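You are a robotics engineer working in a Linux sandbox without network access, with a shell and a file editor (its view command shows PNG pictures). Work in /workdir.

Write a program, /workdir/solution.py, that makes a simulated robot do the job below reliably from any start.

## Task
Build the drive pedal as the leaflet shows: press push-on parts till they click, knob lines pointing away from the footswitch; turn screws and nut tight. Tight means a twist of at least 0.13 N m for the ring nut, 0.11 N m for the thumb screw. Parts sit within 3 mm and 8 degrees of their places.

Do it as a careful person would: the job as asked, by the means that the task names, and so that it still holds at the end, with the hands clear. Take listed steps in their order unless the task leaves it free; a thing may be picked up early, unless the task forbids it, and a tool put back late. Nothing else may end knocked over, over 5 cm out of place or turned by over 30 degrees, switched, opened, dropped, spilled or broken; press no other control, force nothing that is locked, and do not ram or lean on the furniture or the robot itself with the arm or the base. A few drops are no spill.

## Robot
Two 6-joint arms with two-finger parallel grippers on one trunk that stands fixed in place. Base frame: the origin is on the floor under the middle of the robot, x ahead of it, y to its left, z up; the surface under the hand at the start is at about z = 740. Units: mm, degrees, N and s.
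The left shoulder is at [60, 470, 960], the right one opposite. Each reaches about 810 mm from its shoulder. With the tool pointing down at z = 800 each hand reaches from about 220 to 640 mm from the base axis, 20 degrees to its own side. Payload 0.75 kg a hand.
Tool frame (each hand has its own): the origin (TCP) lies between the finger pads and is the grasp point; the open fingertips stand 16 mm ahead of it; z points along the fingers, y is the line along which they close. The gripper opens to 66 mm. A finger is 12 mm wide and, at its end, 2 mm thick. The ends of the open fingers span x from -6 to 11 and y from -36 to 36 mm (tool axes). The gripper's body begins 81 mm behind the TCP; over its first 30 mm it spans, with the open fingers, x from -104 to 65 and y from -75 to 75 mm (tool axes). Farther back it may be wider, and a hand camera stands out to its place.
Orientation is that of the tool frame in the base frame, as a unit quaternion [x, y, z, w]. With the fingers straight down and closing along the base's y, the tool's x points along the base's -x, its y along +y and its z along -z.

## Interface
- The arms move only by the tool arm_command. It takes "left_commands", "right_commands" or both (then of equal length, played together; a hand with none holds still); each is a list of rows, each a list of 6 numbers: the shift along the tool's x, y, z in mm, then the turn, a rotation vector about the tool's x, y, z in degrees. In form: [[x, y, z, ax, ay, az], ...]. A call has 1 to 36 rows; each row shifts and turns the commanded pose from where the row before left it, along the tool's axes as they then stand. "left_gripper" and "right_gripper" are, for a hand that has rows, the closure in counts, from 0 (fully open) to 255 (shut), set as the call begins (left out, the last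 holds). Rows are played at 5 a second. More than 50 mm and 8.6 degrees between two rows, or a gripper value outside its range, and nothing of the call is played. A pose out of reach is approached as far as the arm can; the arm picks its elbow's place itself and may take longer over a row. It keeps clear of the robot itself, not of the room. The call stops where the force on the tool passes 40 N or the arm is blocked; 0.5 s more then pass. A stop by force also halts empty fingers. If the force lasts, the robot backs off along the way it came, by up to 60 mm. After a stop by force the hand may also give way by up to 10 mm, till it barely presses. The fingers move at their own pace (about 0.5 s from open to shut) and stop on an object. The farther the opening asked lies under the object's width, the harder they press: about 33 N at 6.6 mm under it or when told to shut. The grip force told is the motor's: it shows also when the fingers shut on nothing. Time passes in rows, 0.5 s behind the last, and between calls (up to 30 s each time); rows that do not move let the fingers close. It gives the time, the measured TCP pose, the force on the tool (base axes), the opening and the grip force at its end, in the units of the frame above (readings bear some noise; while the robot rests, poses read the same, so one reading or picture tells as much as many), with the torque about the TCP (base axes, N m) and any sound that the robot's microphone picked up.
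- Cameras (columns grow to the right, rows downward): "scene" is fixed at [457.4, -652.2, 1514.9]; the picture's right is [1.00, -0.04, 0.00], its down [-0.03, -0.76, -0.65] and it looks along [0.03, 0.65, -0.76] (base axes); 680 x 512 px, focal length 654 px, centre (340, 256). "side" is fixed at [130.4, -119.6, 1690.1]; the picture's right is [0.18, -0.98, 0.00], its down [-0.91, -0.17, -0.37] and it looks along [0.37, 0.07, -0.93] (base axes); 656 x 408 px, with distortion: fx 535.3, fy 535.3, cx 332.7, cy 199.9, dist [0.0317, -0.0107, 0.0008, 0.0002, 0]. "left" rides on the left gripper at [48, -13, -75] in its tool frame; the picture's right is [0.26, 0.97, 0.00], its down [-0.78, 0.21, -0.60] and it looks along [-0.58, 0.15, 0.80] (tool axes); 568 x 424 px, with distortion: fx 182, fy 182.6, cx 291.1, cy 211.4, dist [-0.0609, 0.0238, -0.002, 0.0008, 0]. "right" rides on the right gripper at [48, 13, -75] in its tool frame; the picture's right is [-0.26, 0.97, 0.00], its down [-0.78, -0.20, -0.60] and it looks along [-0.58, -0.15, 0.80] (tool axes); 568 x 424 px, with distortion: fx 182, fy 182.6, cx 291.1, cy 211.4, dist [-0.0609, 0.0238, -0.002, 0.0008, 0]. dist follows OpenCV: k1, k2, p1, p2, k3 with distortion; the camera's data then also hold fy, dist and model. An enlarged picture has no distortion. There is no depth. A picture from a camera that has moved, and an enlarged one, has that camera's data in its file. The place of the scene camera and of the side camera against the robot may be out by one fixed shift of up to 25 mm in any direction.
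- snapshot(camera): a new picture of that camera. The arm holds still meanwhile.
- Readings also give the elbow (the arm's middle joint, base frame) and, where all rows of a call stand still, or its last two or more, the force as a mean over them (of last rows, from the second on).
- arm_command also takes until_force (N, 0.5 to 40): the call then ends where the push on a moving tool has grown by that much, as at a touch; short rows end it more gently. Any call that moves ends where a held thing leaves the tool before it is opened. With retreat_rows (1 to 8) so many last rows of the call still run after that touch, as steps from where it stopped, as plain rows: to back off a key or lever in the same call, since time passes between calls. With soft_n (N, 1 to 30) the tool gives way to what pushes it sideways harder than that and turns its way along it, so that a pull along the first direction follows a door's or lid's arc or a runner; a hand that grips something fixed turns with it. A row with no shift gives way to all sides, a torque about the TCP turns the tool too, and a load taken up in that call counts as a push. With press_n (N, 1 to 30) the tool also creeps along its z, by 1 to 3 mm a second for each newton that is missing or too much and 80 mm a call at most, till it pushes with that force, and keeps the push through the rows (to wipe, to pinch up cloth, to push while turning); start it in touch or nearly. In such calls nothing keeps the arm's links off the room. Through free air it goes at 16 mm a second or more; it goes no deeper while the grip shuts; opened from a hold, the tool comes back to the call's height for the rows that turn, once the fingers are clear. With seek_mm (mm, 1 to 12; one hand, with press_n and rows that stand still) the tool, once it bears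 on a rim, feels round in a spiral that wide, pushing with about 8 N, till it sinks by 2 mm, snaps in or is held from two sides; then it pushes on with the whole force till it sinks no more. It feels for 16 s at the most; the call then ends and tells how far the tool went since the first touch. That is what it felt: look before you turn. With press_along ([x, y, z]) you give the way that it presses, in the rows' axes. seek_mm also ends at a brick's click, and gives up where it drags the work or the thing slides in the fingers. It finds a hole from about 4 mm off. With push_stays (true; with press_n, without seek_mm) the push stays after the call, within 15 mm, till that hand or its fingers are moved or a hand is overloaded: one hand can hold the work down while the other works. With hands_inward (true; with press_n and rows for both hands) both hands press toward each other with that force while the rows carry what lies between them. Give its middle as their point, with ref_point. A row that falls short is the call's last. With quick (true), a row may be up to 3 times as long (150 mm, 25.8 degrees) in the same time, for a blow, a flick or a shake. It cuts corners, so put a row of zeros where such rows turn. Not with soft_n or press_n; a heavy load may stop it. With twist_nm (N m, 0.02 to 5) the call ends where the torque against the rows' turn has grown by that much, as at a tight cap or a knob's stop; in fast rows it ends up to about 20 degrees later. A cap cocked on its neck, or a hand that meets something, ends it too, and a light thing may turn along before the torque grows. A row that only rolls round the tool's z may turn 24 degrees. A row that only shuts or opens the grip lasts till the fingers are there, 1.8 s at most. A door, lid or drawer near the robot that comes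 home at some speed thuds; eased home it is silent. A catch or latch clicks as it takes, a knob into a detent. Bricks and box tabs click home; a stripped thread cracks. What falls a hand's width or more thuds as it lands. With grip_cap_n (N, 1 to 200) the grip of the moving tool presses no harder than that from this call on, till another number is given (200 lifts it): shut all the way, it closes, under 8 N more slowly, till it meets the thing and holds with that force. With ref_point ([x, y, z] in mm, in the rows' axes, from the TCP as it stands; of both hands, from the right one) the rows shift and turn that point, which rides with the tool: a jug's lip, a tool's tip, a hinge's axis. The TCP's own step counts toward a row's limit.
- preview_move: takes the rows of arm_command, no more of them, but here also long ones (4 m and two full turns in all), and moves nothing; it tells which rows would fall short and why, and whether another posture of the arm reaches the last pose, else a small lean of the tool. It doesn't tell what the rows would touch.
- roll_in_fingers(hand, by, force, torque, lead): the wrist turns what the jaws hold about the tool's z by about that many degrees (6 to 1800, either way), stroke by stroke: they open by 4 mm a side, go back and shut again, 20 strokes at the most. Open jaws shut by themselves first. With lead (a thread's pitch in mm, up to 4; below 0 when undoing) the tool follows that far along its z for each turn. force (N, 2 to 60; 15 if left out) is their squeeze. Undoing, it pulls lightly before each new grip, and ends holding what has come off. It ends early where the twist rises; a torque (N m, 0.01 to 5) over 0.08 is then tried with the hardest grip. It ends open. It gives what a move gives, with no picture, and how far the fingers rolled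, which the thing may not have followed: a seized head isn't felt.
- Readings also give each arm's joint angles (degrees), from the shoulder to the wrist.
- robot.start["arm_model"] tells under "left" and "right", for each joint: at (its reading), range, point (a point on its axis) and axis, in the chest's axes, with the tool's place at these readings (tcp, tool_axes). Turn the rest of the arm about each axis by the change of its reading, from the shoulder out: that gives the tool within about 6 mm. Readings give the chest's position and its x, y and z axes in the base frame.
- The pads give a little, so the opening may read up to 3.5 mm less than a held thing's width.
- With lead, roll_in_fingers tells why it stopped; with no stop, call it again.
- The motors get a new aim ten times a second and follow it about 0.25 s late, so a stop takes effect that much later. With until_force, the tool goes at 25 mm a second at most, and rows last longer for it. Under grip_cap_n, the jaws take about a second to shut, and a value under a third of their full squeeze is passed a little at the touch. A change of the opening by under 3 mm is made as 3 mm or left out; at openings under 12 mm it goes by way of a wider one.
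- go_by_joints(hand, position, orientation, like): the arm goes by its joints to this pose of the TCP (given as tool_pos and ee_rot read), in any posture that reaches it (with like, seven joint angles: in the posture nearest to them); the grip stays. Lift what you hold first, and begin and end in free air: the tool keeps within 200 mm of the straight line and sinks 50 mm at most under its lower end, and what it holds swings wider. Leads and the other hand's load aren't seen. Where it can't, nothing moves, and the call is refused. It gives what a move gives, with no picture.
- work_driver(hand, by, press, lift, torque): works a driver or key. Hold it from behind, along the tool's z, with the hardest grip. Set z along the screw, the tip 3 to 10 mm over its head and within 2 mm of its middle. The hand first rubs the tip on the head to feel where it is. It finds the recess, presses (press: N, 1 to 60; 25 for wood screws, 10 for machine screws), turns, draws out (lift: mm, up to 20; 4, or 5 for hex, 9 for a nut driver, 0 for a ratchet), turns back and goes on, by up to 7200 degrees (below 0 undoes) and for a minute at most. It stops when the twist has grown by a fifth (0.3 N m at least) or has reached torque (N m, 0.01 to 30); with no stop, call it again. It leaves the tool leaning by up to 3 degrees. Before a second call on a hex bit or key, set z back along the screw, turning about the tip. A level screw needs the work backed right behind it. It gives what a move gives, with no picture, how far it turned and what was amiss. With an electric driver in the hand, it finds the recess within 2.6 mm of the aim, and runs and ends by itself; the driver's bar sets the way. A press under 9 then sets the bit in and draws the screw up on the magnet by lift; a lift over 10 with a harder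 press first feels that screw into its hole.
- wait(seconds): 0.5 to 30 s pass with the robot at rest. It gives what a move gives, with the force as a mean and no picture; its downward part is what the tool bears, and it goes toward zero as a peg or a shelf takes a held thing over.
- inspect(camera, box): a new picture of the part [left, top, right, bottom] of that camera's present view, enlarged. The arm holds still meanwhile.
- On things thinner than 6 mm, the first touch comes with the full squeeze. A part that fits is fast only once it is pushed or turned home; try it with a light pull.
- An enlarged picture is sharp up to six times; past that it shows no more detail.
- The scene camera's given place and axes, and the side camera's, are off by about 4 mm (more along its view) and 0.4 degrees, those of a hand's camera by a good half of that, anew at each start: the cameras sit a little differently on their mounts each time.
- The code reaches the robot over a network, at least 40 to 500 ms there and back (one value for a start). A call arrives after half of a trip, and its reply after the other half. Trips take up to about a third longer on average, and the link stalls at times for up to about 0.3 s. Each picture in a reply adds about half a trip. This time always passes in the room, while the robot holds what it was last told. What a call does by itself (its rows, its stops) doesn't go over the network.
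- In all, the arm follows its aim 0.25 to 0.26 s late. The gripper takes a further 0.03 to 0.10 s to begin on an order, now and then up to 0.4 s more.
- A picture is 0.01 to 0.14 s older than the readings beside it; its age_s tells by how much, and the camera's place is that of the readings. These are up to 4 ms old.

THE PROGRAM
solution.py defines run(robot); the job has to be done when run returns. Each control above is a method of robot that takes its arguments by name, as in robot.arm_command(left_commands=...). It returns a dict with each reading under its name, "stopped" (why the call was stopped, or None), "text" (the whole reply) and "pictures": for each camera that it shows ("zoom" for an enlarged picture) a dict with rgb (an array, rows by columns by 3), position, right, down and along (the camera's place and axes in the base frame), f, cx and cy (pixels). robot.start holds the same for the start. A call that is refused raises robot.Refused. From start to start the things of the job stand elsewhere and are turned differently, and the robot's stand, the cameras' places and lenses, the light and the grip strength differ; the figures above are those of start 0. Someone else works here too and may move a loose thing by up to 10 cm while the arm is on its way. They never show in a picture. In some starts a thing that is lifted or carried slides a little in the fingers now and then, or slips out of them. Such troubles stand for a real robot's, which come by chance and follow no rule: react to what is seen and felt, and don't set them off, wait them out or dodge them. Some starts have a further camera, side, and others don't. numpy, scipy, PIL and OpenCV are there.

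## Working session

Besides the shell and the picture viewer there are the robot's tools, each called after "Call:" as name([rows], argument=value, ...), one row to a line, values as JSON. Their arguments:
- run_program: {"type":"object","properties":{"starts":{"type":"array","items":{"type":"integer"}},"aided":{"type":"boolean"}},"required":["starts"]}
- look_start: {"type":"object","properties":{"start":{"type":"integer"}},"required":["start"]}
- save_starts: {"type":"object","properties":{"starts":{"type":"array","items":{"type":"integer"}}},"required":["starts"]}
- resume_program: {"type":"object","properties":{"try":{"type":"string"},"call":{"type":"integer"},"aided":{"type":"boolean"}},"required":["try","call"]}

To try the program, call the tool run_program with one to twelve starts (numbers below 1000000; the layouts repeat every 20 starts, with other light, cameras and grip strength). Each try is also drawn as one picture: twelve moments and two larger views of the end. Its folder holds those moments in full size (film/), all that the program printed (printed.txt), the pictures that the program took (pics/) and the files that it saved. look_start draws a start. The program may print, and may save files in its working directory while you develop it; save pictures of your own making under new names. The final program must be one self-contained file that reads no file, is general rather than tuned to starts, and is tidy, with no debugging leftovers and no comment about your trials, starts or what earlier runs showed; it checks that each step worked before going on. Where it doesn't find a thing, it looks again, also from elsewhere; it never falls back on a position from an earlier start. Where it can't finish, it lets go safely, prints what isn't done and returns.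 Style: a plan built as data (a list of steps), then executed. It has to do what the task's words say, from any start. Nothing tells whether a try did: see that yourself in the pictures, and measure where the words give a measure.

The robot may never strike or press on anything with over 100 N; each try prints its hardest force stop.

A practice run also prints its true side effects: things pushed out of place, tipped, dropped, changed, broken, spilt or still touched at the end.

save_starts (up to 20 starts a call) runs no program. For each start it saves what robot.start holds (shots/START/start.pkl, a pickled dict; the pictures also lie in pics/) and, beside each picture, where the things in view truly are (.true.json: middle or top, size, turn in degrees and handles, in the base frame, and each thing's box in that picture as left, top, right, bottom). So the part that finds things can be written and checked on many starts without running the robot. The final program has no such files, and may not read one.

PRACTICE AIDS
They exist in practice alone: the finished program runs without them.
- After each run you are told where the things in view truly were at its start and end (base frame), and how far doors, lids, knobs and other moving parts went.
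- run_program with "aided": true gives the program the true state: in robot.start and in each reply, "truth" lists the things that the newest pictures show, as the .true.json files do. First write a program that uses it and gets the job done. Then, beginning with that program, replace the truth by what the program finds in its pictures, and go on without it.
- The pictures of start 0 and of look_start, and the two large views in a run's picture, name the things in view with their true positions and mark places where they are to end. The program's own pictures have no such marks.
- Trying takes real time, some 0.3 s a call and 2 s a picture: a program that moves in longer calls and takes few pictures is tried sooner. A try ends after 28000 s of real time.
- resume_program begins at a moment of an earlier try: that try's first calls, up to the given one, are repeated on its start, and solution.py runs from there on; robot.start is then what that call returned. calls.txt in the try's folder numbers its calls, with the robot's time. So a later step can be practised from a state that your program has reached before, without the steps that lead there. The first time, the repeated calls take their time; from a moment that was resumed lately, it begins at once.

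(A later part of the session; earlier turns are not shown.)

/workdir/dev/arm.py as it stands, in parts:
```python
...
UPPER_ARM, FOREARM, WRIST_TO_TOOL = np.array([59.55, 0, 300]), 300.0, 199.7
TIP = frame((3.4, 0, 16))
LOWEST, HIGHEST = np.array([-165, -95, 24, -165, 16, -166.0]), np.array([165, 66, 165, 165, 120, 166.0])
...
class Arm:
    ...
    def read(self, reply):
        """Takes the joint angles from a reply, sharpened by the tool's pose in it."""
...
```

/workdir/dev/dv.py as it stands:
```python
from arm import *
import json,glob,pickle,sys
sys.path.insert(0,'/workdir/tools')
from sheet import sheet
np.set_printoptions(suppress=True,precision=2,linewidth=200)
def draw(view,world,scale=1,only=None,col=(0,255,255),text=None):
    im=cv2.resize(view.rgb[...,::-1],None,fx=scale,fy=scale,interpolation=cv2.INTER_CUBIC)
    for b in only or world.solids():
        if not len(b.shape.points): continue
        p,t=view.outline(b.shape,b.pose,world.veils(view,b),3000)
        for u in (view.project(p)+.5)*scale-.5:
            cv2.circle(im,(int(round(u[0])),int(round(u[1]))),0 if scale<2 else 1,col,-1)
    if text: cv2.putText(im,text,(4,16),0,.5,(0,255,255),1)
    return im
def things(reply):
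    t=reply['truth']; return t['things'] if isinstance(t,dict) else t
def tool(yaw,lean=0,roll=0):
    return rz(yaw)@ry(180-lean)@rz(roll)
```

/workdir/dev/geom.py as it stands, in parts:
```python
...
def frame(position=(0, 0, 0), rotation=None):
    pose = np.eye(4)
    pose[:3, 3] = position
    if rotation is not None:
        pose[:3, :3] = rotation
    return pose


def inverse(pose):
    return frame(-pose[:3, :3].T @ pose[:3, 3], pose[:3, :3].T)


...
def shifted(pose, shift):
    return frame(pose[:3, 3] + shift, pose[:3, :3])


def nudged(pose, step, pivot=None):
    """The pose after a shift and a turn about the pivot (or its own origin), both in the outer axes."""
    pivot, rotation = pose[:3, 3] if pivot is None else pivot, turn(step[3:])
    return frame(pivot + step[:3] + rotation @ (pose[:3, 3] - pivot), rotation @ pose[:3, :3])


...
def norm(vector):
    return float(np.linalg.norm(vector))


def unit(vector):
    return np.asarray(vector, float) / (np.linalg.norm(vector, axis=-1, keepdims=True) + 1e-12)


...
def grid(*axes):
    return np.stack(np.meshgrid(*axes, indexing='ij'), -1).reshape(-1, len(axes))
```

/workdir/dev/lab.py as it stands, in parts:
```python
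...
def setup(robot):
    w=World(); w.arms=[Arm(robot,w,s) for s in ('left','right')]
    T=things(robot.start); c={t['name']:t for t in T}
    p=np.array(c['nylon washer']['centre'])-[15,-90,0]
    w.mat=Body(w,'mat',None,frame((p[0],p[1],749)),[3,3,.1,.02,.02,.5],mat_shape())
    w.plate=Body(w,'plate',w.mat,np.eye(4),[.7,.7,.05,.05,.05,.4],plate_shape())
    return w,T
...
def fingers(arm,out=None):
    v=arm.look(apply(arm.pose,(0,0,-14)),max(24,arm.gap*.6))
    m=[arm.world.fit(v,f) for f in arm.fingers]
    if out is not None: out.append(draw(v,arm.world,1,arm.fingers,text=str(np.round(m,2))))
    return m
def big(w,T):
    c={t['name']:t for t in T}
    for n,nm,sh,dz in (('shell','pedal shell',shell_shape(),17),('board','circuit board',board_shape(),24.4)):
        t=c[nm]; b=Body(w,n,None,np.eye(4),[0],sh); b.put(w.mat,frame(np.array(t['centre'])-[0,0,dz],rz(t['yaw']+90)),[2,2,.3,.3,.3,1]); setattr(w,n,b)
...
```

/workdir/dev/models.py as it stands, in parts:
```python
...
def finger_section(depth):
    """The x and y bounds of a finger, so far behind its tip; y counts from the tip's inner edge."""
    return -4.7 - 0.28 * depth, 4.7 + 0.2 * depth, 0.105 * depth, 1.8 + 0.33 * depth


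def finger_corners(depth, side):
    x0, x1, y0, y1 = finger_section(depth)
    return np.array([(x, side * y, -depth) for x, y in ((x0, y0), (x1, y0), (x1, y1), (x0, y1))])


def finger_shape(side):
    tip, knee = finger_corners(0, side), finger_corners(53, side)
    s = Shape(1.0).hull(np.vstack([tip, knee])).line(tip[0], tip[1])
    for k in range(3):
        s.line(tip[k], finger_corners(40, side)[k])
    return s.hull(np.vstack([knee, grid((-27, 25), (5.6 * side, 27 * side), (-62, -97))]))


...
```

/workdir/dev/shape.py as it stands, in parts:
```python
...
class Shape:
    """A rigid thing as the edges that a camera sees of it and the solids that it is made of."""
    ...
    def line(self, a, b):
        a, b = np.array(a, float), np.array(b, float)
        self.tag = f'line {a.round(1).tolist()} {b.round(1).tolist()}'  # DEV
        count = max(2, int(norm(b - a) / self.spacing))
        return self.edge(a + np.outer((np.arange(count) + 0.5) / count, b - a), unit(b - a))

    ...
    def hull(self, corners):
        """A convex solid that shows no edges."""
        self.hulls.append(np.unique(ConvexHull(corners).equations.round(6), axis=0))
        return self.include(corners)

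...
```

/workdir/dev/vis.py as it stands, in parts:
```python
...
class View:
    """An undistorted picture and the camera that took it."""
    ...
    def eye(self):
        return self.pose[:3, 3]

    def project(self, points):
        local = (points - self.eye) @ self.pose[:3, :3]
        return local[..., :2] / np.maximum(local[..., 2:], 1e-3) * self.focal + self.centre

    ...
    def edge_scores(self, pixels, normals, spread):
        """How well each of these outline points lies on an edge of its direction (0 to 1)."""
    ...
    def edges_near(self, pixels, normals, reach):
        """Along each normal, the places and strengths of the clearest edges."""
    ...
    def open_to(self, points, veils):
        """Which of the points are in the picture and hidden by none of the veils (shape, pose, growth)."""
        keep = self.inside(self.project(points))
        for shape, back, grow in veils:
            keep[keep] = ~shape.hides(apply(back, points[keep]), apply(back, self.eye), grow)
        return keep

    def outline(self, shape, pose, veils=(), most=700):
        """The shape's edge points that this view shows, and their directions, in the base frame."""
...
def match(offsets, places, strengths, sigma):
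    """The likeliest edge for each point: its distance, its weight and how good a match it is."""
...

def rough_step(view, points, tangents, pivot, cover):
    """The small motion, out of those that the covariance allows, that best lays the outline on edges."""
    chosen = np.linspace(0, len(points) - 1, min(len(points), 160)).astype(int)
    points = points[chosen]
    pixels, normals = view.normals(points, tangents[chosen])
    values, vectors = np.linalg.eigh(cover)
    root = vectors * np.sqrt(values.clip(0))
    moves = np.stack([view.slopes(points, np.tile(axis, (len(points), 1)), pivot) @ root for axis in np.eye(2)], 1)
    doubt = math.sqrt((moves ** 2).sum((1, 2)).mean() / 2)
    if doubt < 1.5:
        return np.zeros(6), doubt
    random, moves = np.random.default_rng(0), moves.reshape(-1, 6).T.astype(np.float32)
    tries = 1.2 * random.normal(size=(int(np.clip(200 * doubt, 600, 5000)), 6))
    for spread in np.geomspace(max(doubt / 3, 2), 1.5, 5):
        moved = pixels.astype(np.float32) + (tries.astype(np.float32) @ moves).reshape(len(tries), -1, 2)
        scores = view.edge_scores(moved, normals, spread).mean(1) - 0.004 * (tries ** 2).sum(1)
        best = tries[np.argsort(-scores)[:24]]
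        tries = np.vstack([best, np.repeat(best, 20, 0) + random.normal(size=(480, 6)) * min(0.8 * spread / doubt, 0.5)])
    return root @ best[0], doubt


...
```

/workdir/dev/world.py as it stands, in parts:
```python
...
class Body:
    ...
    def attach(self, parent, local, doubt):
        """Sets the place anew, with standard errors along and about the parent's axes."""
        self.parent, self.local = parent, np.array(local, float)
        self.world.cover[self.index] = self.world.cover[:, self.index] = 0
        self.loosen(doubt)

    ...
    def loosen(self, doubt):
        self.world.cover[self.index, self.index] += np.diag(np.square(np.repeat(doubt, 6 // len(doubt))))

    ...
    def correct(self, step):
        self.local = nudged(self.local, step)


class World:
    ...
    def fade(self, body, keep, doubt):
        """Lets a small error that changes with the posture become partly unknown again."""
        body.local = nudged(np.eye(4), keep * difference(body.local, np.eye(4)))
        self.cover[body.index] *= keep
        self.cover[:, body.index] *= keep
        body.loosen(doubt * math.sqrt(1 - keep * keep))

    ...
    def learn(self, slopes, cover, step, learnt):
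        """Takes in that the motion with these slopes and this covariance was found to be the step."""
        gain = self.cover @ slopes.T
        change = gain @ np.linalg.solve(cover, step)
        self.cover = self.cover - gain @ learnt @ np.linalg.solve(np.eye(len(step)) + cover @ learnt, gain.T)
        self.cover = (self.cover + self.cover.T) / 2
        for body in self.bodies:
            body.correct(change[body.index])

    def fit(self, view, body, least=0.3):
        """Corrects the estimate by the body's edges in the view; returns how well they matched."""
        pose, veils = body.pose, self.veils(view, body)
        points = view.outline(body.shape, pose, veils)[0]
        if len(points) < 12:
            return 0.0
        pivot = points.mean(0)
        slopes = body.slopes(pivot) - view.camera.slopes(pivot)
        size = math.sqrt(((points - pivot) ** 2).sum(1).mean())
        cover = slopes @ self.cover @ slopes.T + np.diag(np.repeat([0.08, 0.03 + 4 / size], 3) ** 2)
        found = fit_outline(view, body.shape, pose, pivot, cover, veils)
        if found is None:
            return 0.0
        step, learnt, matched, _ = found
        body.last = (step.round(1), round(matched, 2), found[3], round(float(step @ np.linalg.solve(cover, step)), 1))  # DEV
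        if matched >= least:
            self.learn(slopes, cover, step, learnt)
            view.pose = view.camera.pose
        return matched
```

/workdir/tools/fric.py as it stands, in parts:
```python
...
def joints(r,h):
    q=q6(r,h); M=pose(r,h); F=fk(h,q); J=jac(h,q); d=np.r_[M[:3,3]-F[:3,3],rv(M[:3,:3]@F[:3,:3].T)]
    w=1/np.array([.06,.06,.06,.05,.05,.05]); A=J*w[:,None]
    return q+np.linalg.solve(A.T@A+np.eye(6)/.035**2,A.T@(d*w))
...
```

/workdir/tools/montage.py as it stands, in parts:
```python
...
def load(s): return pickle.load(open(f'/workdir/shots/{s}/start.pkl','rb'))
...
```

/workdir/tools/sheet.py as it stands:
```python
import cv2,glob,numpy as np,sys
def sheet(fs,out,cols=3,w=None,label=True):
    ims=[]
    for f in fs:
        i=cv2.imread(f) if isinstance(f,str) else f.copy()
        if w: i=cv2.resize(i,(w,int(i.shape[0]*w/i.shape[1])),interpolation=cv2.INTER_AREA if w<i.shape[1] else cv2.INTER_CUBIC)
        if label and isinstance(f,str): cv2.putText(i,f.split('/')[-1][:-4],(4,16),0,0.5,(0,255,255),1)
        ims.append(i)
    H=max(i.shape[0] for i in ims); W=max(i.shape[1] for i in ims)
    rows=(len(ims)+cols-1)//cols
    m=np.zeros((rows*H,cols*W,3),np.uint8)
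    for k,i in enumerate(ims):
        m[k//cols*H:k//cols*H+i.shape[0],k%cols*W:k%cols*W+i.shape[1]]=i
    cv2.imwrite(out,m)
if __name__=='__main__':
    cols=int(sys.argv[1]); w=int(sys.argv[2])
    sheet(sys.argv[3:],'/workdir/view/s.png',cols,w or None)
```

```bash
cd /workdir && cat > tools/replay.py <<'E'
import sys; sys.path.insert(0,'/workdir/dev')
from lab import *
def fake(start):
    class F: pass
    F.start=start; return F
def set_state(w,side,q,gap):
    a=[a for a in w.arms if a.side==side][0]
    w.fade(a.hand,math.exp(-norm(q-a.q)/40),SLACK); a.joints.reading=q; a.joints.correct(np.zeros(6))
    if abs(gap-a.gap)>.25:
        a.gap=gap
        for f,k in zip(a.fingers,(-1,1)): f.attach(a.hand,frame((0,k*gap/2,0)),[0.03, 0.15, 0.03, 0.05, 0.05, 0.05])
    return a
def view_of(w,rec):
    a=set_state(w,*rec[:3]); return View(rec[3],a.camera) if rec[3] else None
if __name__=='__main__':
    start,tags,views=pickle.load(open('runs/017_start5/views.pkl','rb'))
    w,T=setup(fake(start)); big(w,T); out=[]
    for t,rec in zip(tags,views):
        if t!='pose' or rec[0]!='left': continue
        v=view_of(w,rec); s=''
        for b in (w.mat,w.plate,w.shell,w.board):
            b.last=None; w.fit(v,b)
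            if b.last: s+=f'{b.name} {norm(b.last[0][:3]):.1f} {b.last[1:]} '
        print(s,w.arms[0].joints.zero); out.append(draw(v,w))
    sheet(out,'view/s.png',4,500)
E
python tools/replay.py
```

```text
mat 9.3 (0.61, 181, 4.1) plate 1.9 (0.3, 555, 27.4) shell 4.9 (0.82, 295, 67.0) board 5.2 (0.54, 74, 6.8)  [ 0.15 -0.87  0.77 -2.19 -0.71  1.87]
mat 8.2 (0.56, 92, 11.7) plate 5.7 (0.32, 128, 16.2) shell 0.6 (0.05, 281, 3.1) board 0.5 (0.08, 700, 2.6)  [-0.64 -1.05 -0.41 -1.35  1.    0.75]
mat 11.3 (0.79, 125, 18.8) plate 2.7 (0.68, 114, 16.4) shell 3.7 (0.77, 185, 47.9) board 5.1 (0.57, 639, 116.1)  [-0.21 -2.28  1.02 -0.93  0.11  1.37]
mat 2.9 (0.13, 152, 5.8) plate 3.8 (0.16, 573, 22.1) shell 4.9 (0.06, 127, 18.3)  [-0.21 -2.28  1.02 -0.93  0.11  1.37]
mat 1.0 (0.07, 20, 3.8) shell 0.7 (0.03, 142, 2.0) board 0.4 (0.09, 700, 5.6)  [-0.21 -2.28  1.02 -0.93  0.11  1.37]
mat 1.3 (0.21, 86, 8.3) shell 0.2 (0.04, 150, 0.8) board 0.8 (0.08, 700, 4.7)  [-0.21 -2.28  1.02 -0.93  0.11  1.37]
mat 1.8 (0.19, 367, 7.7) plate 0.8 (0.07, 403, 1.0) shell 2.0 (0.14, 285, 5.5) board 0.4 (0.11, 700, 10.1)  [-0.21 -2.28  1.02 -0.93  0.11  1.37]
mat 0.3 (0.02, 76, 0.3) plate 1.1 (0.28, 220, 7.7) shell 2.1 (0.24, 196, 38.4) board 2.4 (0.11, 464, 21.9)  [-0.21 -2.28  1.02 -0.93  0.11  1.37]
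mat 0.4 (0.14, 164, 2.2) plate 2.5 (0.16, 559, 33.7) shell 1.2 (0.1, 367, 3.6) board 2.6 (0.24, 687, 27.7)  [-0.21 -2.28  1.02 -0.93  0.11  1.37]
mat 3.3 (0.32, 76, 13.3) plate 0.8 (0.21, 161, 1.9) shell 0.9 (0.07, 227, 9.6) board 1.2 (0.47, 150, 13.1)  [-0.12 -3.66  2.85 -0.91 -0.5   1.76]
mat 1.5 (0.17, 145, 7.5) plate 0.4 (0.12, 389, 1.8) shell 1.1 (0.18, 194, 7.6) board 0.4 (0.16, 113, 0.6)  [-0.12 -3.66  2.85 -0.91 -0.5   1.76]
mat 0.6 (0.03, 127, 2.2) shell 0.2 (0.02, 88, 0.2) board 0.8 (0.08, 700, 3.5)  [-0.12 -3.66  2.85 -0.91 -0.5   1.76]
mat 1.5 (0.14, 122, 4.7) plate 1.6 (0.07, 209, 3.7) shell 1.0 (0.11, 185, 3.9) board 1.4 (0.08, 700, 14.4)  [-0.12 -3.66  2.85 -0.91 -0.5   1.76]
mat 0.4 (0.03, 38, 0.5) shell 2.8 (0.31, 122, 31.6) board 0.2 (0.1, 700, 2.6)  [ 0.02 -3.48  2.79 -1.03 -0.71  2.16]
mat 1.2 (0.11, 236, 6.7) plate 0.7 (0.08, 672, 4.8) shell 0.6 (0.02, 116, 2.4)  [ 0.02 -3.48  2.79 -1.03 -0.71  2.16]
mat 0.7 (0.08, 112, 1.6) plate 0.5 (0.09, 518, 5.2) shell 0.8 (0.04, 217, 1.7) board 0.9 (0.11, 158, 4.1)  [ 0.02 -3.48  2.79 -1.03 -0.71  2.16]
```

View /workdir/view/s.png

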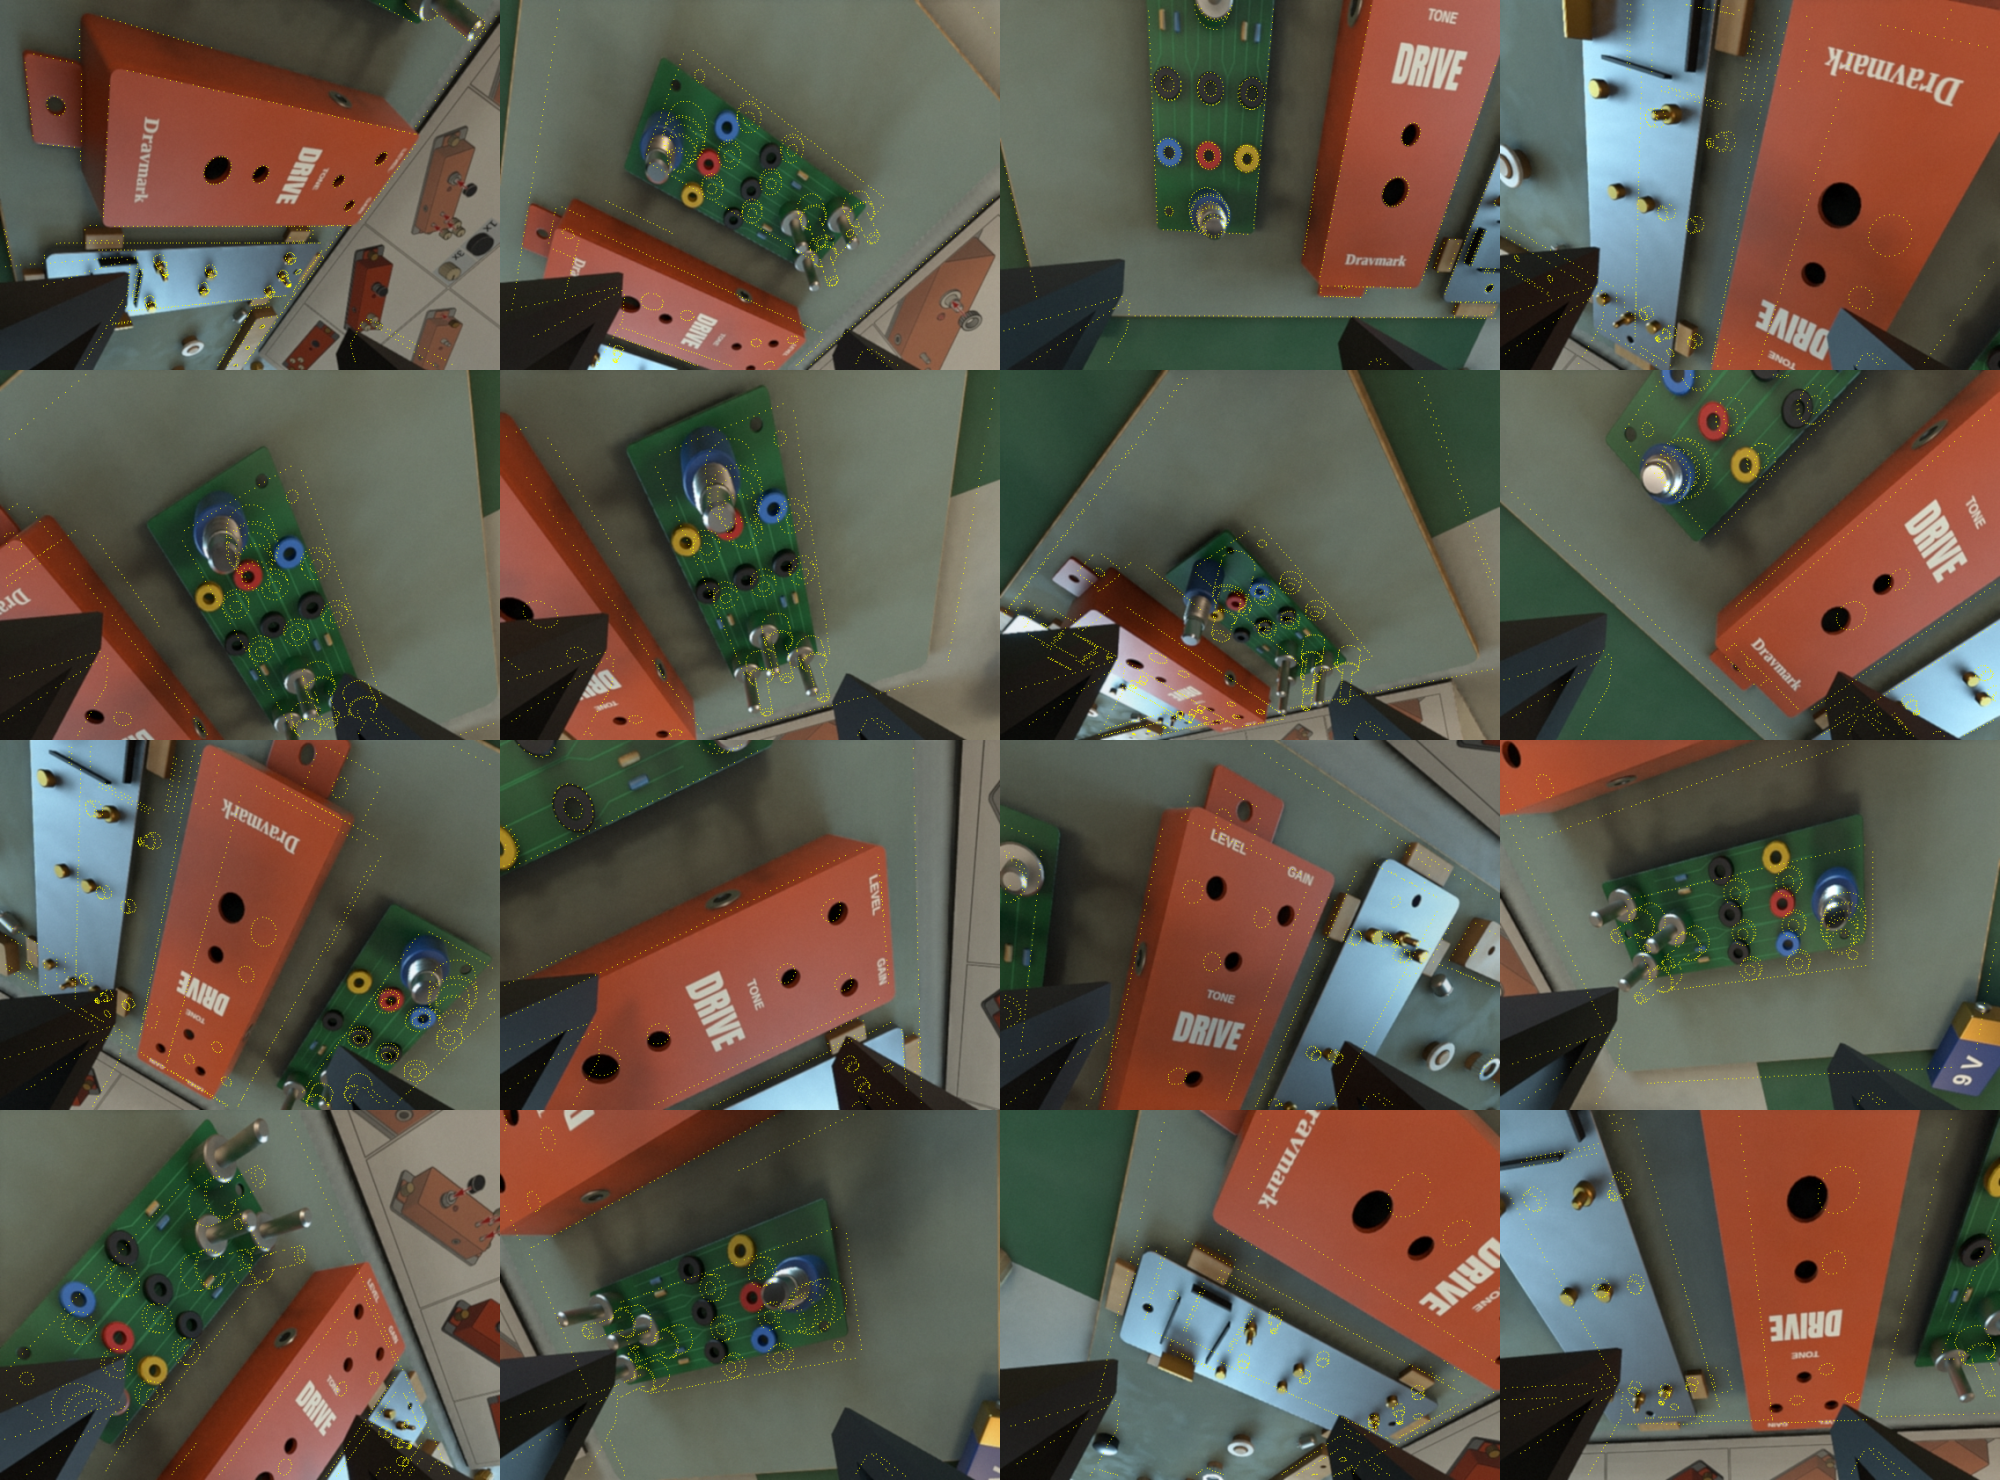

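```bash
cd /workdir && python - <<'E'
s=open('dev/vis.py').read()
i=s.index('def rough_step')
s=s[:i]+'''class Outlines:
    """The edges of several bodies in a view, and how they move when each body shifts and turns about its pivot."""

    def __init__(self, view, items, step):
        pixels, normals, slopes, self.owners = [], [], [], []
        for k, (shape, pose, pivot, veils) in enumerate(items):
            own = slice(6 * k, 6 * k + 6)
            points, tangents = view.outline(shape, nudged(pose, step[own], pivot), veils)
            places, across = view.normals(points, tangents)
            moves = np.zeros((len(points), 2, len(step)))
            for axis in range(2):
                moves[:, axis, own] = view.slopes(points, np.tile(np.eye(2)[axis], (len(points), 1)), pivot + step[own][:3])
            pixels.append(places), normals.append(across), slopes.append(moves), self.owners.append(np.full(len(points), k))
        self.pixels, self.normals, self.moves, self.owners = map(np.concatenate, (pixels, normals, slopes, self.owners))
        self.slopes = (self.moves * self.normals[:, :, None]).sum(1)


def rough_step(view, outlines, cover):
    """The motion, out of those that the covariance allows, that best lays the outlines on edges."""
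    chosen = np.linspace(0, len(outlines.pixels) - 1, min(len(outlines.pixels), 220)).astype(int)
    pixels, normals = outlines.pixels[chosen].astype(np.float32), outlines.normals[chosen]
    values, vectors = np.linalg.eigh(cover)
    root = vectors * np.sqrt(values.clip(0))
    _, sizes, ways = np.linalg.svd(outlines.slopes[chosen] @ root / math.sqrt(len(chosen)), full_matrices=False)
    doubt = norm(sizes)
    if doubt < 1.3:
        return np.zeros(len(cover)), doubt
    sizes = sizes[:max((sizes > 0.5).sum(), 2)]
    root = root @ ways[:len(sizes)].T
    moves = (outlines.moves[chosen] @ root).reshape(-1, len(sizes)).T.astype(np.float32)
    random = np.random.default_rng(0)
    tries = 1.25 * random.normal(size=(int(np.clip(300 * doubt, 600, 9000)), len(sizes)))
    for spread in np.geomspace(max(doubt / 4, 2), 1.5, 5 if doubt < 6 else 8):
        moved = pixels + (tries.astype(np.float32) @ moves).reshape(len(tries), -1, 2)
        scores = view.edge_scores(moved, normals, spread).mean(1) - 0.003 * (tries ** 2).sum(1)
        best = tries[np.argsort(-scores)[:40]]
        tries = np.vstack([best, np.repeat(best, 20, 0) + random.normal(size=(800, len(sizes))) * np.minimum(0.55 * spread / sizes, 0.5)])
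    return root @ best[0], doubt


def fit_outlines(view, items, cover, search=True):
    """Moves shapes onto the picture's edges: the motions, what is learnt of them, and the shares that matched."""
    step, doubt = np.zeros(len(cover)), 6.0
    outlines = Outlines(view, items, step)
    if search and len(outlines.pixels):
        step, doubt = rough_step(view, outlines, cover)
    for reach in (9, 5, 4) if doubt > 1.3 else (5, 4):
        start = step
        if step.any():
            outlines = Outlines(view, items, step)
        if len(outlines.pixels) < 12:
            return step, 0 * cover, np.zeros(len(items))
        slopes = outlines.slopes
        places, strengths = view.edges_near(outlines.pixels, outlines.normals, reach)
        for sigma in np.geomspace(reach / 2.5, max(reach / 5, 0.9), 4):
            gaps, weights, matched = match(slopes @ (step - start), places, strengths, sigma)
            weights = weights / 2
            learnt = slopes.T @ (slopes * weights[:, None])
            step = cover @ np.linalg.solve(np.eye(len(step)) + learnt @ cover, slopes.T @ (weights * (gaps + slopes @ step)))
    counts = np.bincount(outlines.owners, minlength=len(items))
    return step, learnt, np.bincount(outlines.owners, matched, len(items)) / np.maximum(counts, 10)
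'''
open('dev/vis.py','w').write(s)
s=open('dev/world.py').read()
i=s.index('    def fit(self')
s=s[:i]+'''    def fit(self, view, bodies, least=0.42):
        """Corrects the estimate by the bodies' edges in the view; tells for those in sight how well they matched."""
        items, slopes, floors, shares = {}, {}, {}, {}
        for body in bodies:
            veils = self.veils(view, body)
            points = view.outline(body.shape, body.pose, veils)[0]
            if len(points) >= 20:
                pivot = points.mean(0)
                items[body] = body.shape, body.pose, pivot, veils
                slopes[body] = body.slopes(pivot) - view.camera.slopes(pivot)
                floors[body] = np.repeat([0.08, 0.03 + 4 / math.sqrt(((points - pivot) ** 2).sum(1).mean())], 3)
        while items:
            rows = np.vstack([slopes[body] for body in items])
            cover = rows @ self.cover @ rows.T + np.diag(np.concatenate([floors[body] for body in items]) ** 2)
            step, learnt, matched = fit_outlines(view, list(items.values()), cover)
            surprise = step @ np.linalg.solve(cover, step)
            shares.update(zip(items, matched * (surprise < 40 + 12 * len(items))))
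            self.last = ' '.join(f'{b.name}:{m:.2f}/{norm(s[:3]):.1f}' for b, m, s in zip(items, matched, step.reshape(-1, 6))) + f' chi {surprise:.0f}'  # DEV
            if min(shares[body] for body in items) >= least:
                self.learn(rows, cover, step, learnt)
                view.pose = view.camera.pose
                break
            del items[list(items)[matched.argmin()]]
        return shares
'''
s=s.replace("""        for body in self.bodies:
            body.correct(change[body.index])
""","""        for body in self.bodies:
            body.correct(change[body.index])
        for arm in self.arms:
            arm.joints.loosen([0.04 * norm(change[arm.joints.index])])
""")
open('dev/world.py','w').write(s)
s=open('tools/replay.py').read()
s=s[:s.index("    for t,rec in zip")]+'''    for t,rec in zip(tags,views):
        if t!='pose': continue
        v=view_of(w,rec); t0=time.time(); w.fit(v,[w.mat,w.plate,w.shell,w.board])
        print(rec[0][0],w.last,w.arms[rec[0]=='right'].joints.zero,round(time.time()-t0,2)); out.append(draw(v,w))
    for a in w.arms: print(a.camera.local[:3,3],np.sqrt(np.diag(w.cover))[a.camera.index],np.sqrt(np.diag(w.cover))[a.joints.index])
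    print(w.mat.pose[:3,3]); pickle.dump(w.cover,open('/dev/null','wb'))
'''
open('tools/replay.py','w').write(s)
E
python tools/replay.py
```

```text
l mat:0.68/10.7 plate:0.59/9.2 shell:0.86/7.2 board:0.60/7.4 chi 5 [-0.17 -1.05  1.13  0.76 -1.02  0.51] 0.2
l plate:0.86/2.5 shell:0.85/2.0 board:0.64/2.3 chi 5 [ 0.18 -1.08  1.45  0.28 -1.5   1.21] 0.2
l mat:0.87/7.2 plate:0.73/7.0 shell:0.83/7.7 board:0.65/8.0 chi 17 [-0.25 -0.3   0.46  0.49 -1.01  0.79] 0.15
l mat:0.73/0.5 plate:0.68/0.7 shell:0.85/0.6 chi 3 [-0.26 -0.19  0.28  0.47 -0.98  0.79] 0.12
l mat:0.63/0.9 shell:0.83/0.8 board:0.62/0.6 chi 6 [-0.21 -0.5   0.67  0.51 -1.04  0.92] 0.12
l shell:0.81/0.5 board:0.62/0.5 chi 2 [-0.23 -0.45  0.63  0.5  -1.06  0.91] 0.05
l mat:0.60/0.6 plate:0.55/0.7 shell:0.78/0.7 board:0.58/0.8 chi 11 [-0.24 -0.32  0.45  0.51 -1.06  0.87] 0.05
l mat:0.96/0.7 plate:0.78/0.5 shell:0.82/0.6 board:0.66/0.6 chi 7 [-0.24 -0.33  0.48  0.48 -1.06  0.89] 0.13
l mat:0.64/1.0 plate:0.65/1.1 shell:0.70/0.9 board:0.64/0.8 chi 12 [-0.24 -0.3   0.47  0.5  -1.01  0.89] 0.05
l plate:0.95/0.4 shell:0.86/0.3 board:0.67/0.5 chi 4 [-0.24 -0.22  0.36  0.51 -0.98  0.88] 0.05
l mat:0.65/0.3 plate:0.71/0.3 shell:0.81/0.2 board:0.57/0.1 chi 8 [-0.24 -0.22  0.37  0.53 -1.    0.88] 0.05
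l mat:0.50/0.5 shell:0.74/0.5 board:0.62/0.4 chi 6 [-0.25 -0.19  0.32  0.56 -0.99  0.86] 0.03
l mat:0.47/0.7 plate:0.67/0.7 shell:0.86/0.6 board:0.64/0.4 chi 5 [-0.23 -0.19  0.32  0.52 -0.96  0.9 ] 0.04
l shell:0.81/0.4 board:0.60/0.4 chi 3 [-0.23 -0.19  0.31  0.51 -0.96  0.89] 0.05
l mat:0.75/0.7 plate:0.68/0.8 shell:0.82/0.6 chi 8 [-0.2  -0.19  0.31  0.51 -0.97  0.94] 0.03
l plate:0.65/1.1 shell:0.80/0.8 board:0.57/0.9 chi 16 [-0.21 -0.09  0.19  0.49 -0.94  0.94] 0.05
r mat:0.79/9.4 plate:0.76/8.9 shell:0.81/8.7 chi 9 [-0.95 -0.13 -0.38  1.65  2.76  0.76] 0.15
r mat:0.82/6.4 plate:0.81/6.1 chi 6 [-1.25 -0.07 -0.25  1.89  2.3   0.47] 0.12
r mat:0.69/0.8 plate:0.75/0.9 chi 2 [-1.23 -0.15 -0.21  1.72  2.33  0.56] 0.12
r mat:0.90/1.4 plate:0.71/2.3 chi 15 [-1.35 -0.07 -0.31  2.03  2.52  0.4 ] 0.1
r mat:0.76/6.1 plate:0.65/5.9 shell:0.74/6.1 chi 14 [-1.3  -0.2   0.56  1.83  1.84  0.68] 0.11
r mat:0.70/1.0 plate:0.71/1.0 chi 4 [-1.27 -0.28  0.57  1.83  1.79  0.67] 0.1
r mat:0.82/1.2 chi 10 [-1.3  -0.38  0.66  1.87  1.81  0.61] 0.02
r mat:0.64/1.5 plate:0.77/1.7 shell:0.87/1.7 chi 26 [-1.31 -0.34  0.61  1.91  1.9   0.58] 0.03
r mat:0.81/0.4 chi 1 [-1.31 -0.31  0.57  1.9   1.92  0.58] 0.02
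r mat:0.85/0.5 plate:0.77/0.5 chi 4 [-1.31 -0.26  0.52  1.9   1.93  0.6 ] 0.02
r mat:0.80/0.3 plate:0.76/0.3 chi 2 [-1.31 -0.28  0.54  1.89  1.92  0.61] 0.03
r mat:0.81/1.1 plate:0.47/0.9 chi 15 [-1.3  -0.11  0.34  1.88  1.98  0.61] 0.02
r mat:0.77/0.3 plate:0.84/0.4 chi 3 [-1.31 -0.12  0.35  1.88  1.98  0.61] 0.02
r mat:0.78/0.2 chi 3 [-1.32 -0.14  0.37  1.88  1.96  0.61] 0.02
r mat:0.78/1.1 plate:0.70/1.2 shell:0.86/1.2 board:0.67/1.2 chi 19 [-1.31 -0.07  0.23  1.88  1.99  0.57] 0.04
r mat:0.67/1.3 plate:0.64/1.2 chi 21 [-1.31 -0.15  0.28  1.89  1.96  0.57] 0.03
[ 48.49 -11.23 -96.45] [0.12 0.24 0.28 0.03 0.03 0.25] [0.03 0.06 0.07 0.04 0.04 0.25]
[ 47.26  10.8  -94.91] [0.15 0.25 0.41 0.03 0.04 0.25] [0.03 0.08 0.09 0.03 0.04 0.25]
[527.02 -64.62 748.98]
```

```bash
cd /workdir && cat > tools/fing2.py <<'E'
import sys; sys.path.insert(0,'/workdir/tools')
from replay import *
start,tags,views=pickle.load(open('runs/017_start5/views.pkl','rb'))
w,T=setup(fake(start)); big(w,T); out=[]
for t,rec in zip(tags,views):
    if t=='pose': w.fit(view_of(w,rec),[w.mat,w.plate,w.shell,w.board])
if __name__=='__main__':
  for t,rec in zip(tags,views):
    if t=='pose': continue
    v=view_of(w,rec)
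    if t=='other' or t=='own' and 10<rec[2]<20:
        v.rgb=(255*(v.rgb/255.)**.5).astype(np.uint8); out.append(draw(v,w,1,w.arms[0].fingers+w.arms[1].fingers))
  sheet(out,'view/s.png',4,500)
E
python tools/fing2.py
```

```text
(no output)
```

View /workdir/view/s.png

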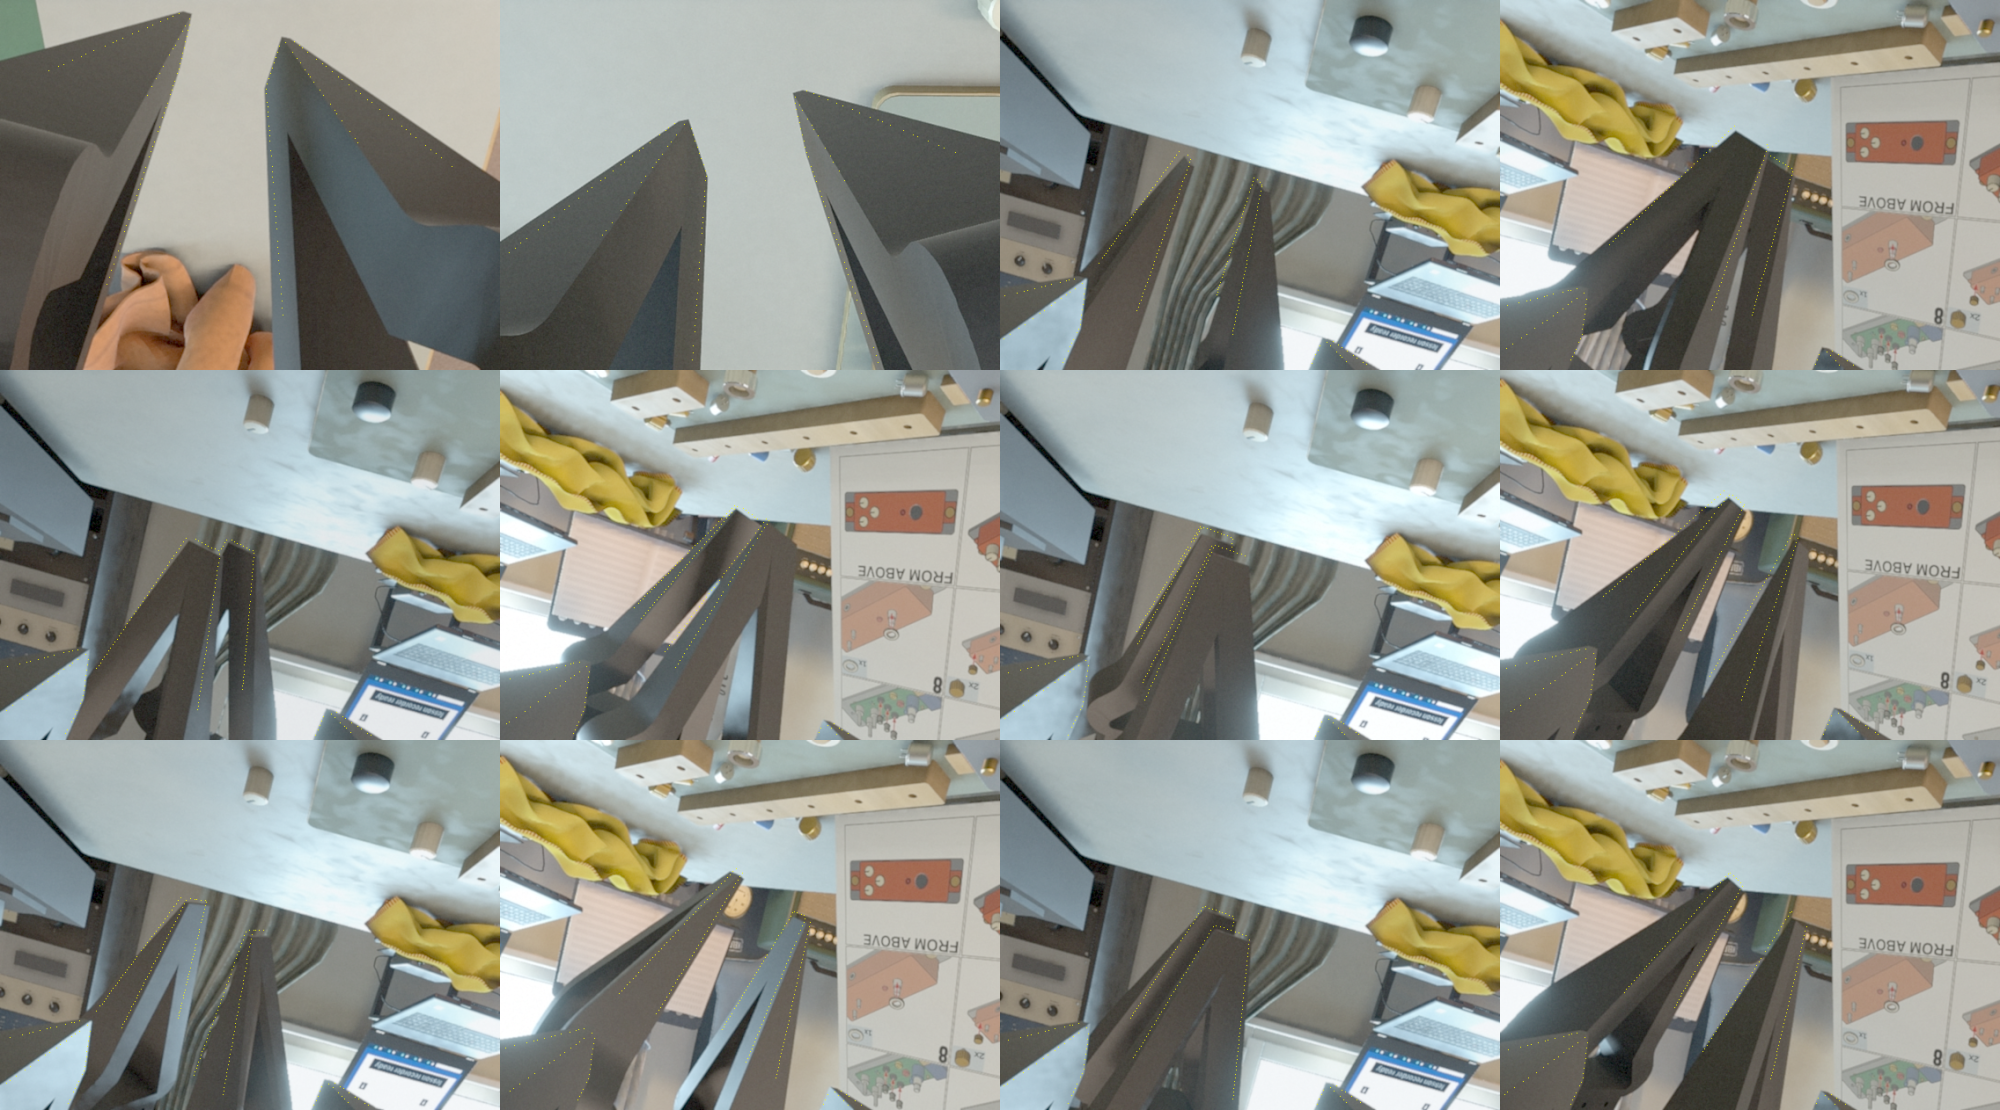

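```bash
cd /workdir && cat > tools/fing3.py <<'E'
import sys; sys.path.insert(0,'/workdir/tools')
from fing2 import *
import models
from scipy.optimize import least_squares
names='x0 sx0 x1 sx1 y0 sy0 t st z'.split()
p=np.array([-4.7,-.28,4.7,.2,0,.105,1.8,.39,0])
def corners(p,d,k):
    x0,x1,y0,y1=p[0]+p[1]*d,p[2]+p[3]*d,p[4]+p[5]*d,p[6]+p[7]*d
    return np.array([(x,k*y,p[8]-d) for x,y in ((x0,y0),(x1,y0),(x1,y1),(x0,y1))])
def lines(p,k):
    a,b=corners(p,0,k),corners(p,38,k); s=np.linspace(.03,1,30)[:,None]; u=np.linspace(.15,.85,8)[:,None]
    X=[a[i]+s*(b[i]-a[i]) for i in range(4)]+[a[i]+u*(a[(i+1)%4]-a[i]) for i in (0,2)]+[a[i]+u[2:6]*(a[(i+1)%4]-a[i]) for i in (1,3)]
    Tn=[np.tile(unit(x[-1]-x[0]),(len(x),1)) for x in X]
    return np.vstack(X),np.vstack(Tn)
obs=[]
for t,rec in zip(tags,views):
    if t=='pose': continue
    v=view_of(w,rec)
    if v is None: continue
    a=w.arms[1] if t=='other' else w.arms[rec[0]=='right']
    obs.append((t,v,inverse(a.pose)@v.pose,a.gap,rec[0]=='right'))
no=sum(o[0]=='other' for o in obs)
x=np.r_[p,np.zeros(12),np.zeros(3*no)]
def cam(x,i):
    t,v,C,g,r=obs[i]
    if t=='own': v.pose=nudged(C,x[9+6*r:15+6*r])
    else: j=i-(len(obs)-no); v.pose=shifted(C,x[21+3*j:24+3*j])
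    return v
for reach in (14,10,6,4,3,3):
    M=[]
    for i,o in enumerate(obs):
        v=cam(x,i); sh={k:Shape().hull(np.vstack([corners(x,0,k),corners(x,60,k)])+[0,k*o[3]/2,0]) for k in (-1,1)}
        for k in (-1,1):
            X,Tn=lines(x,k); X=X+[0,k*o[3]/2,0]
            keep=v.open_to(X,[(s,np.eye(4),-.1) for s in sh.values()])
            px,n=v.normals(X[keep],Tn[keep]); pl,stg=v.edges_near(px,n,reach); g,wt,m=match(np.zeros(len(px)),pl,stg,reach/2.5)
            M.append((i,k,keep,px+g[:,None]*n,n,np.sqrt(wt)))
    def res(x):
        r=[((cam(x,i).project(lines(x,k)[0][keep]+[0,k*obs[i][3]/2,0])-px)*n).sum(1)*wt for i,k,keep,px,n,wt in M]
        return np.r_[np.concatenate(r),x[9:21]/np.tile([.2,.25,.4,.04,.04,.04],2)*2,x[21:]/.4*2]
    s=least_squares(res,x,loss='soft_l1'); x=s.x; print(dict(zip(names,x[:9].round(3).tolist())),x[9:21],np.sqrt((s.fun**2).mean()).round(2))
print(x[21:].reshape(-1,3).T)
E
python tools/fing3.py
```

```text
{'x0': -5.123, 'sx0': -0.319, 'x1': 4.987, 'sx1': 0.201, 'y0': -0.106, 'sy0': 0.096, 't': 1.314, 'st': 0.439, 'z': -0.757} [ 0.01  0.55 -0.91  0.27  0.01 -0.   -0.04 -0.57 -0.16 -0.21  0.   -0.16] 2.5
{'x0': -4.921, 'sx0': -0.365, 'x1': 4.994, 'sx1': 0.197, 'y0': -0.133, 'sy0': 0.101, 't': 1.323, 'st': 0.45, 'z': -1.023} [-0.15  0.41 -0.75  0.17  0.02  0.   -0.12 -0.43 -0.18 -0.11  0.01 -0.18] 1.18
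{'x0': -4.918, 'sx0': -0.369, 'x1': 4.978, 'sx1': 0.197, 'y0': -0.132, 'sy0': 0.101, 't': 1.371, 'st': 0.448, 'z': -1.066} [-0.15  0.39 -0.77  0.16  0.02  0.   -0.12 -0.43 -0.22 -0.11  0.   -0.17] 0.73
{'x0': -4.912, 'sx0': -0.369, 'x1': 4.976, 'sx1': 0.197, 'y0': -0.133, 'sy0': 0.102, 't': 1.374, 'st': 0.448, 'z': -1.07} [-0.15  0.39 -0.77  0.16  0.02  0.   -0.12 -0.43 -0.21 -0.11  0.   -0.18] 0.69
{'x0': -4.918, 'sx0': -0.369, 'x1': 4.972, 'sx1': 0.197, 'y0': -0.132, 'sy0': 0.102, 't': 1.377, 'st': 0.448, 'z': -1.071} [-0.16  0.38 -0.77  0.15  0.02  0.   -0.12 -0.43 -0.22 -0.11  0.   -0.18] 0.67
{'x0': -4.918, 'sx0': -0.369, 'x1': 4.97, 'sx1': 0.197, 'y0': -0.132, 'sy0': 0.102, 't': 1.377, 'st': 0.448, 'z': -1.071} [-0.16  0.38 -0.77  0.15  0.02  0.   -0.12 -0.43 -0.21 -0.11  0.   -0.18] 0.67
[[ 0.34  0.7   1.13  0.52  1.    0.16  0.21 -0.38 -0.75 -1.23]
 [ 1.21  0.1  -0.07 -0.04 -0.12 -1.26 -1.04 -0.76  0.12  0.7 ]
 [ 0.05  0.14 -0.23 -0.09  0.74  0.17 -0.13  0.2  -0.13  0.26]]
```

```bash
cd /workdir && python - <<'E'
s=open('dev/models.py').read()
s=s.replace("return -4.7 - 0.28 * depth, 4.7 + 0.2 * depth, 0.105 * depth, 1.8 + 0.33 * depth","return -4.9 - 0.37 * depth, 5 + 0.197 * depth, -0.12 + 0.102 * depth, 1.4 + 0.448 * depth")
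s=s.replace("""    s = Shape(1.0).hull(np.vstack([tip, knee])).line(tip[0], tip[1])
    for k in range(3):
        s.line(tip[k], finger_corners(40, side)[k])
    return s.hull(np.vstack([knee, grid((-27, 25), (5.6 * side, 27 * side), (-62, -97))]))""","""    s = Shape(0.7).hull(np.vstack([tip, knee])).line(tip[0], tip[1]).line(tip[2], tip[3])
    for k in range(4):
        s.line(tip[k], finger_corners(38, side)[k])
    return s.hull(np.vstack([knee, grid((-30, 25), (5.6 * side, 32 * side), (-62, -97))]))""")
open('dev/models.py','w').write(s)
s=open('dev/arm.py').read()
s=s.replace("TIP = frame((3.4, 0, 16))","TIP = frame((3.4, 0, 15))")
open('dev/arm.py','w').write(s)
s=open('dev/lab.py').read()
s=s.replace("m=[arm.world.fit(v,f) for f in arm.fingers]","m=list(arm.world.fit(v,arm.fingers).values())")
open('dev/lab.py','w').write(s)
E
cat > /tmp/a.py <<'E'
import sys; sys.path.insert(0,'/workdir/dev')
from dv import *
out=[]
for s in (0,2,6):
    for th,h,r in pickle.load(open(f'runs/014_start{s}/log.pkl','rb')):
        im=r['pictures']['zoom']['rgb'][...,::-1]; 
        if 'batt' in th['name']: im=cv2.resize(im[:,74:495],(300,300))
        else: im=im[60:360,134:434].copy()
        out.append(im)
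print(len(out)); sheet(out[::1][:77],'view/s.png',11,190)
E
python /tmp/a.py
```

```text
84
```

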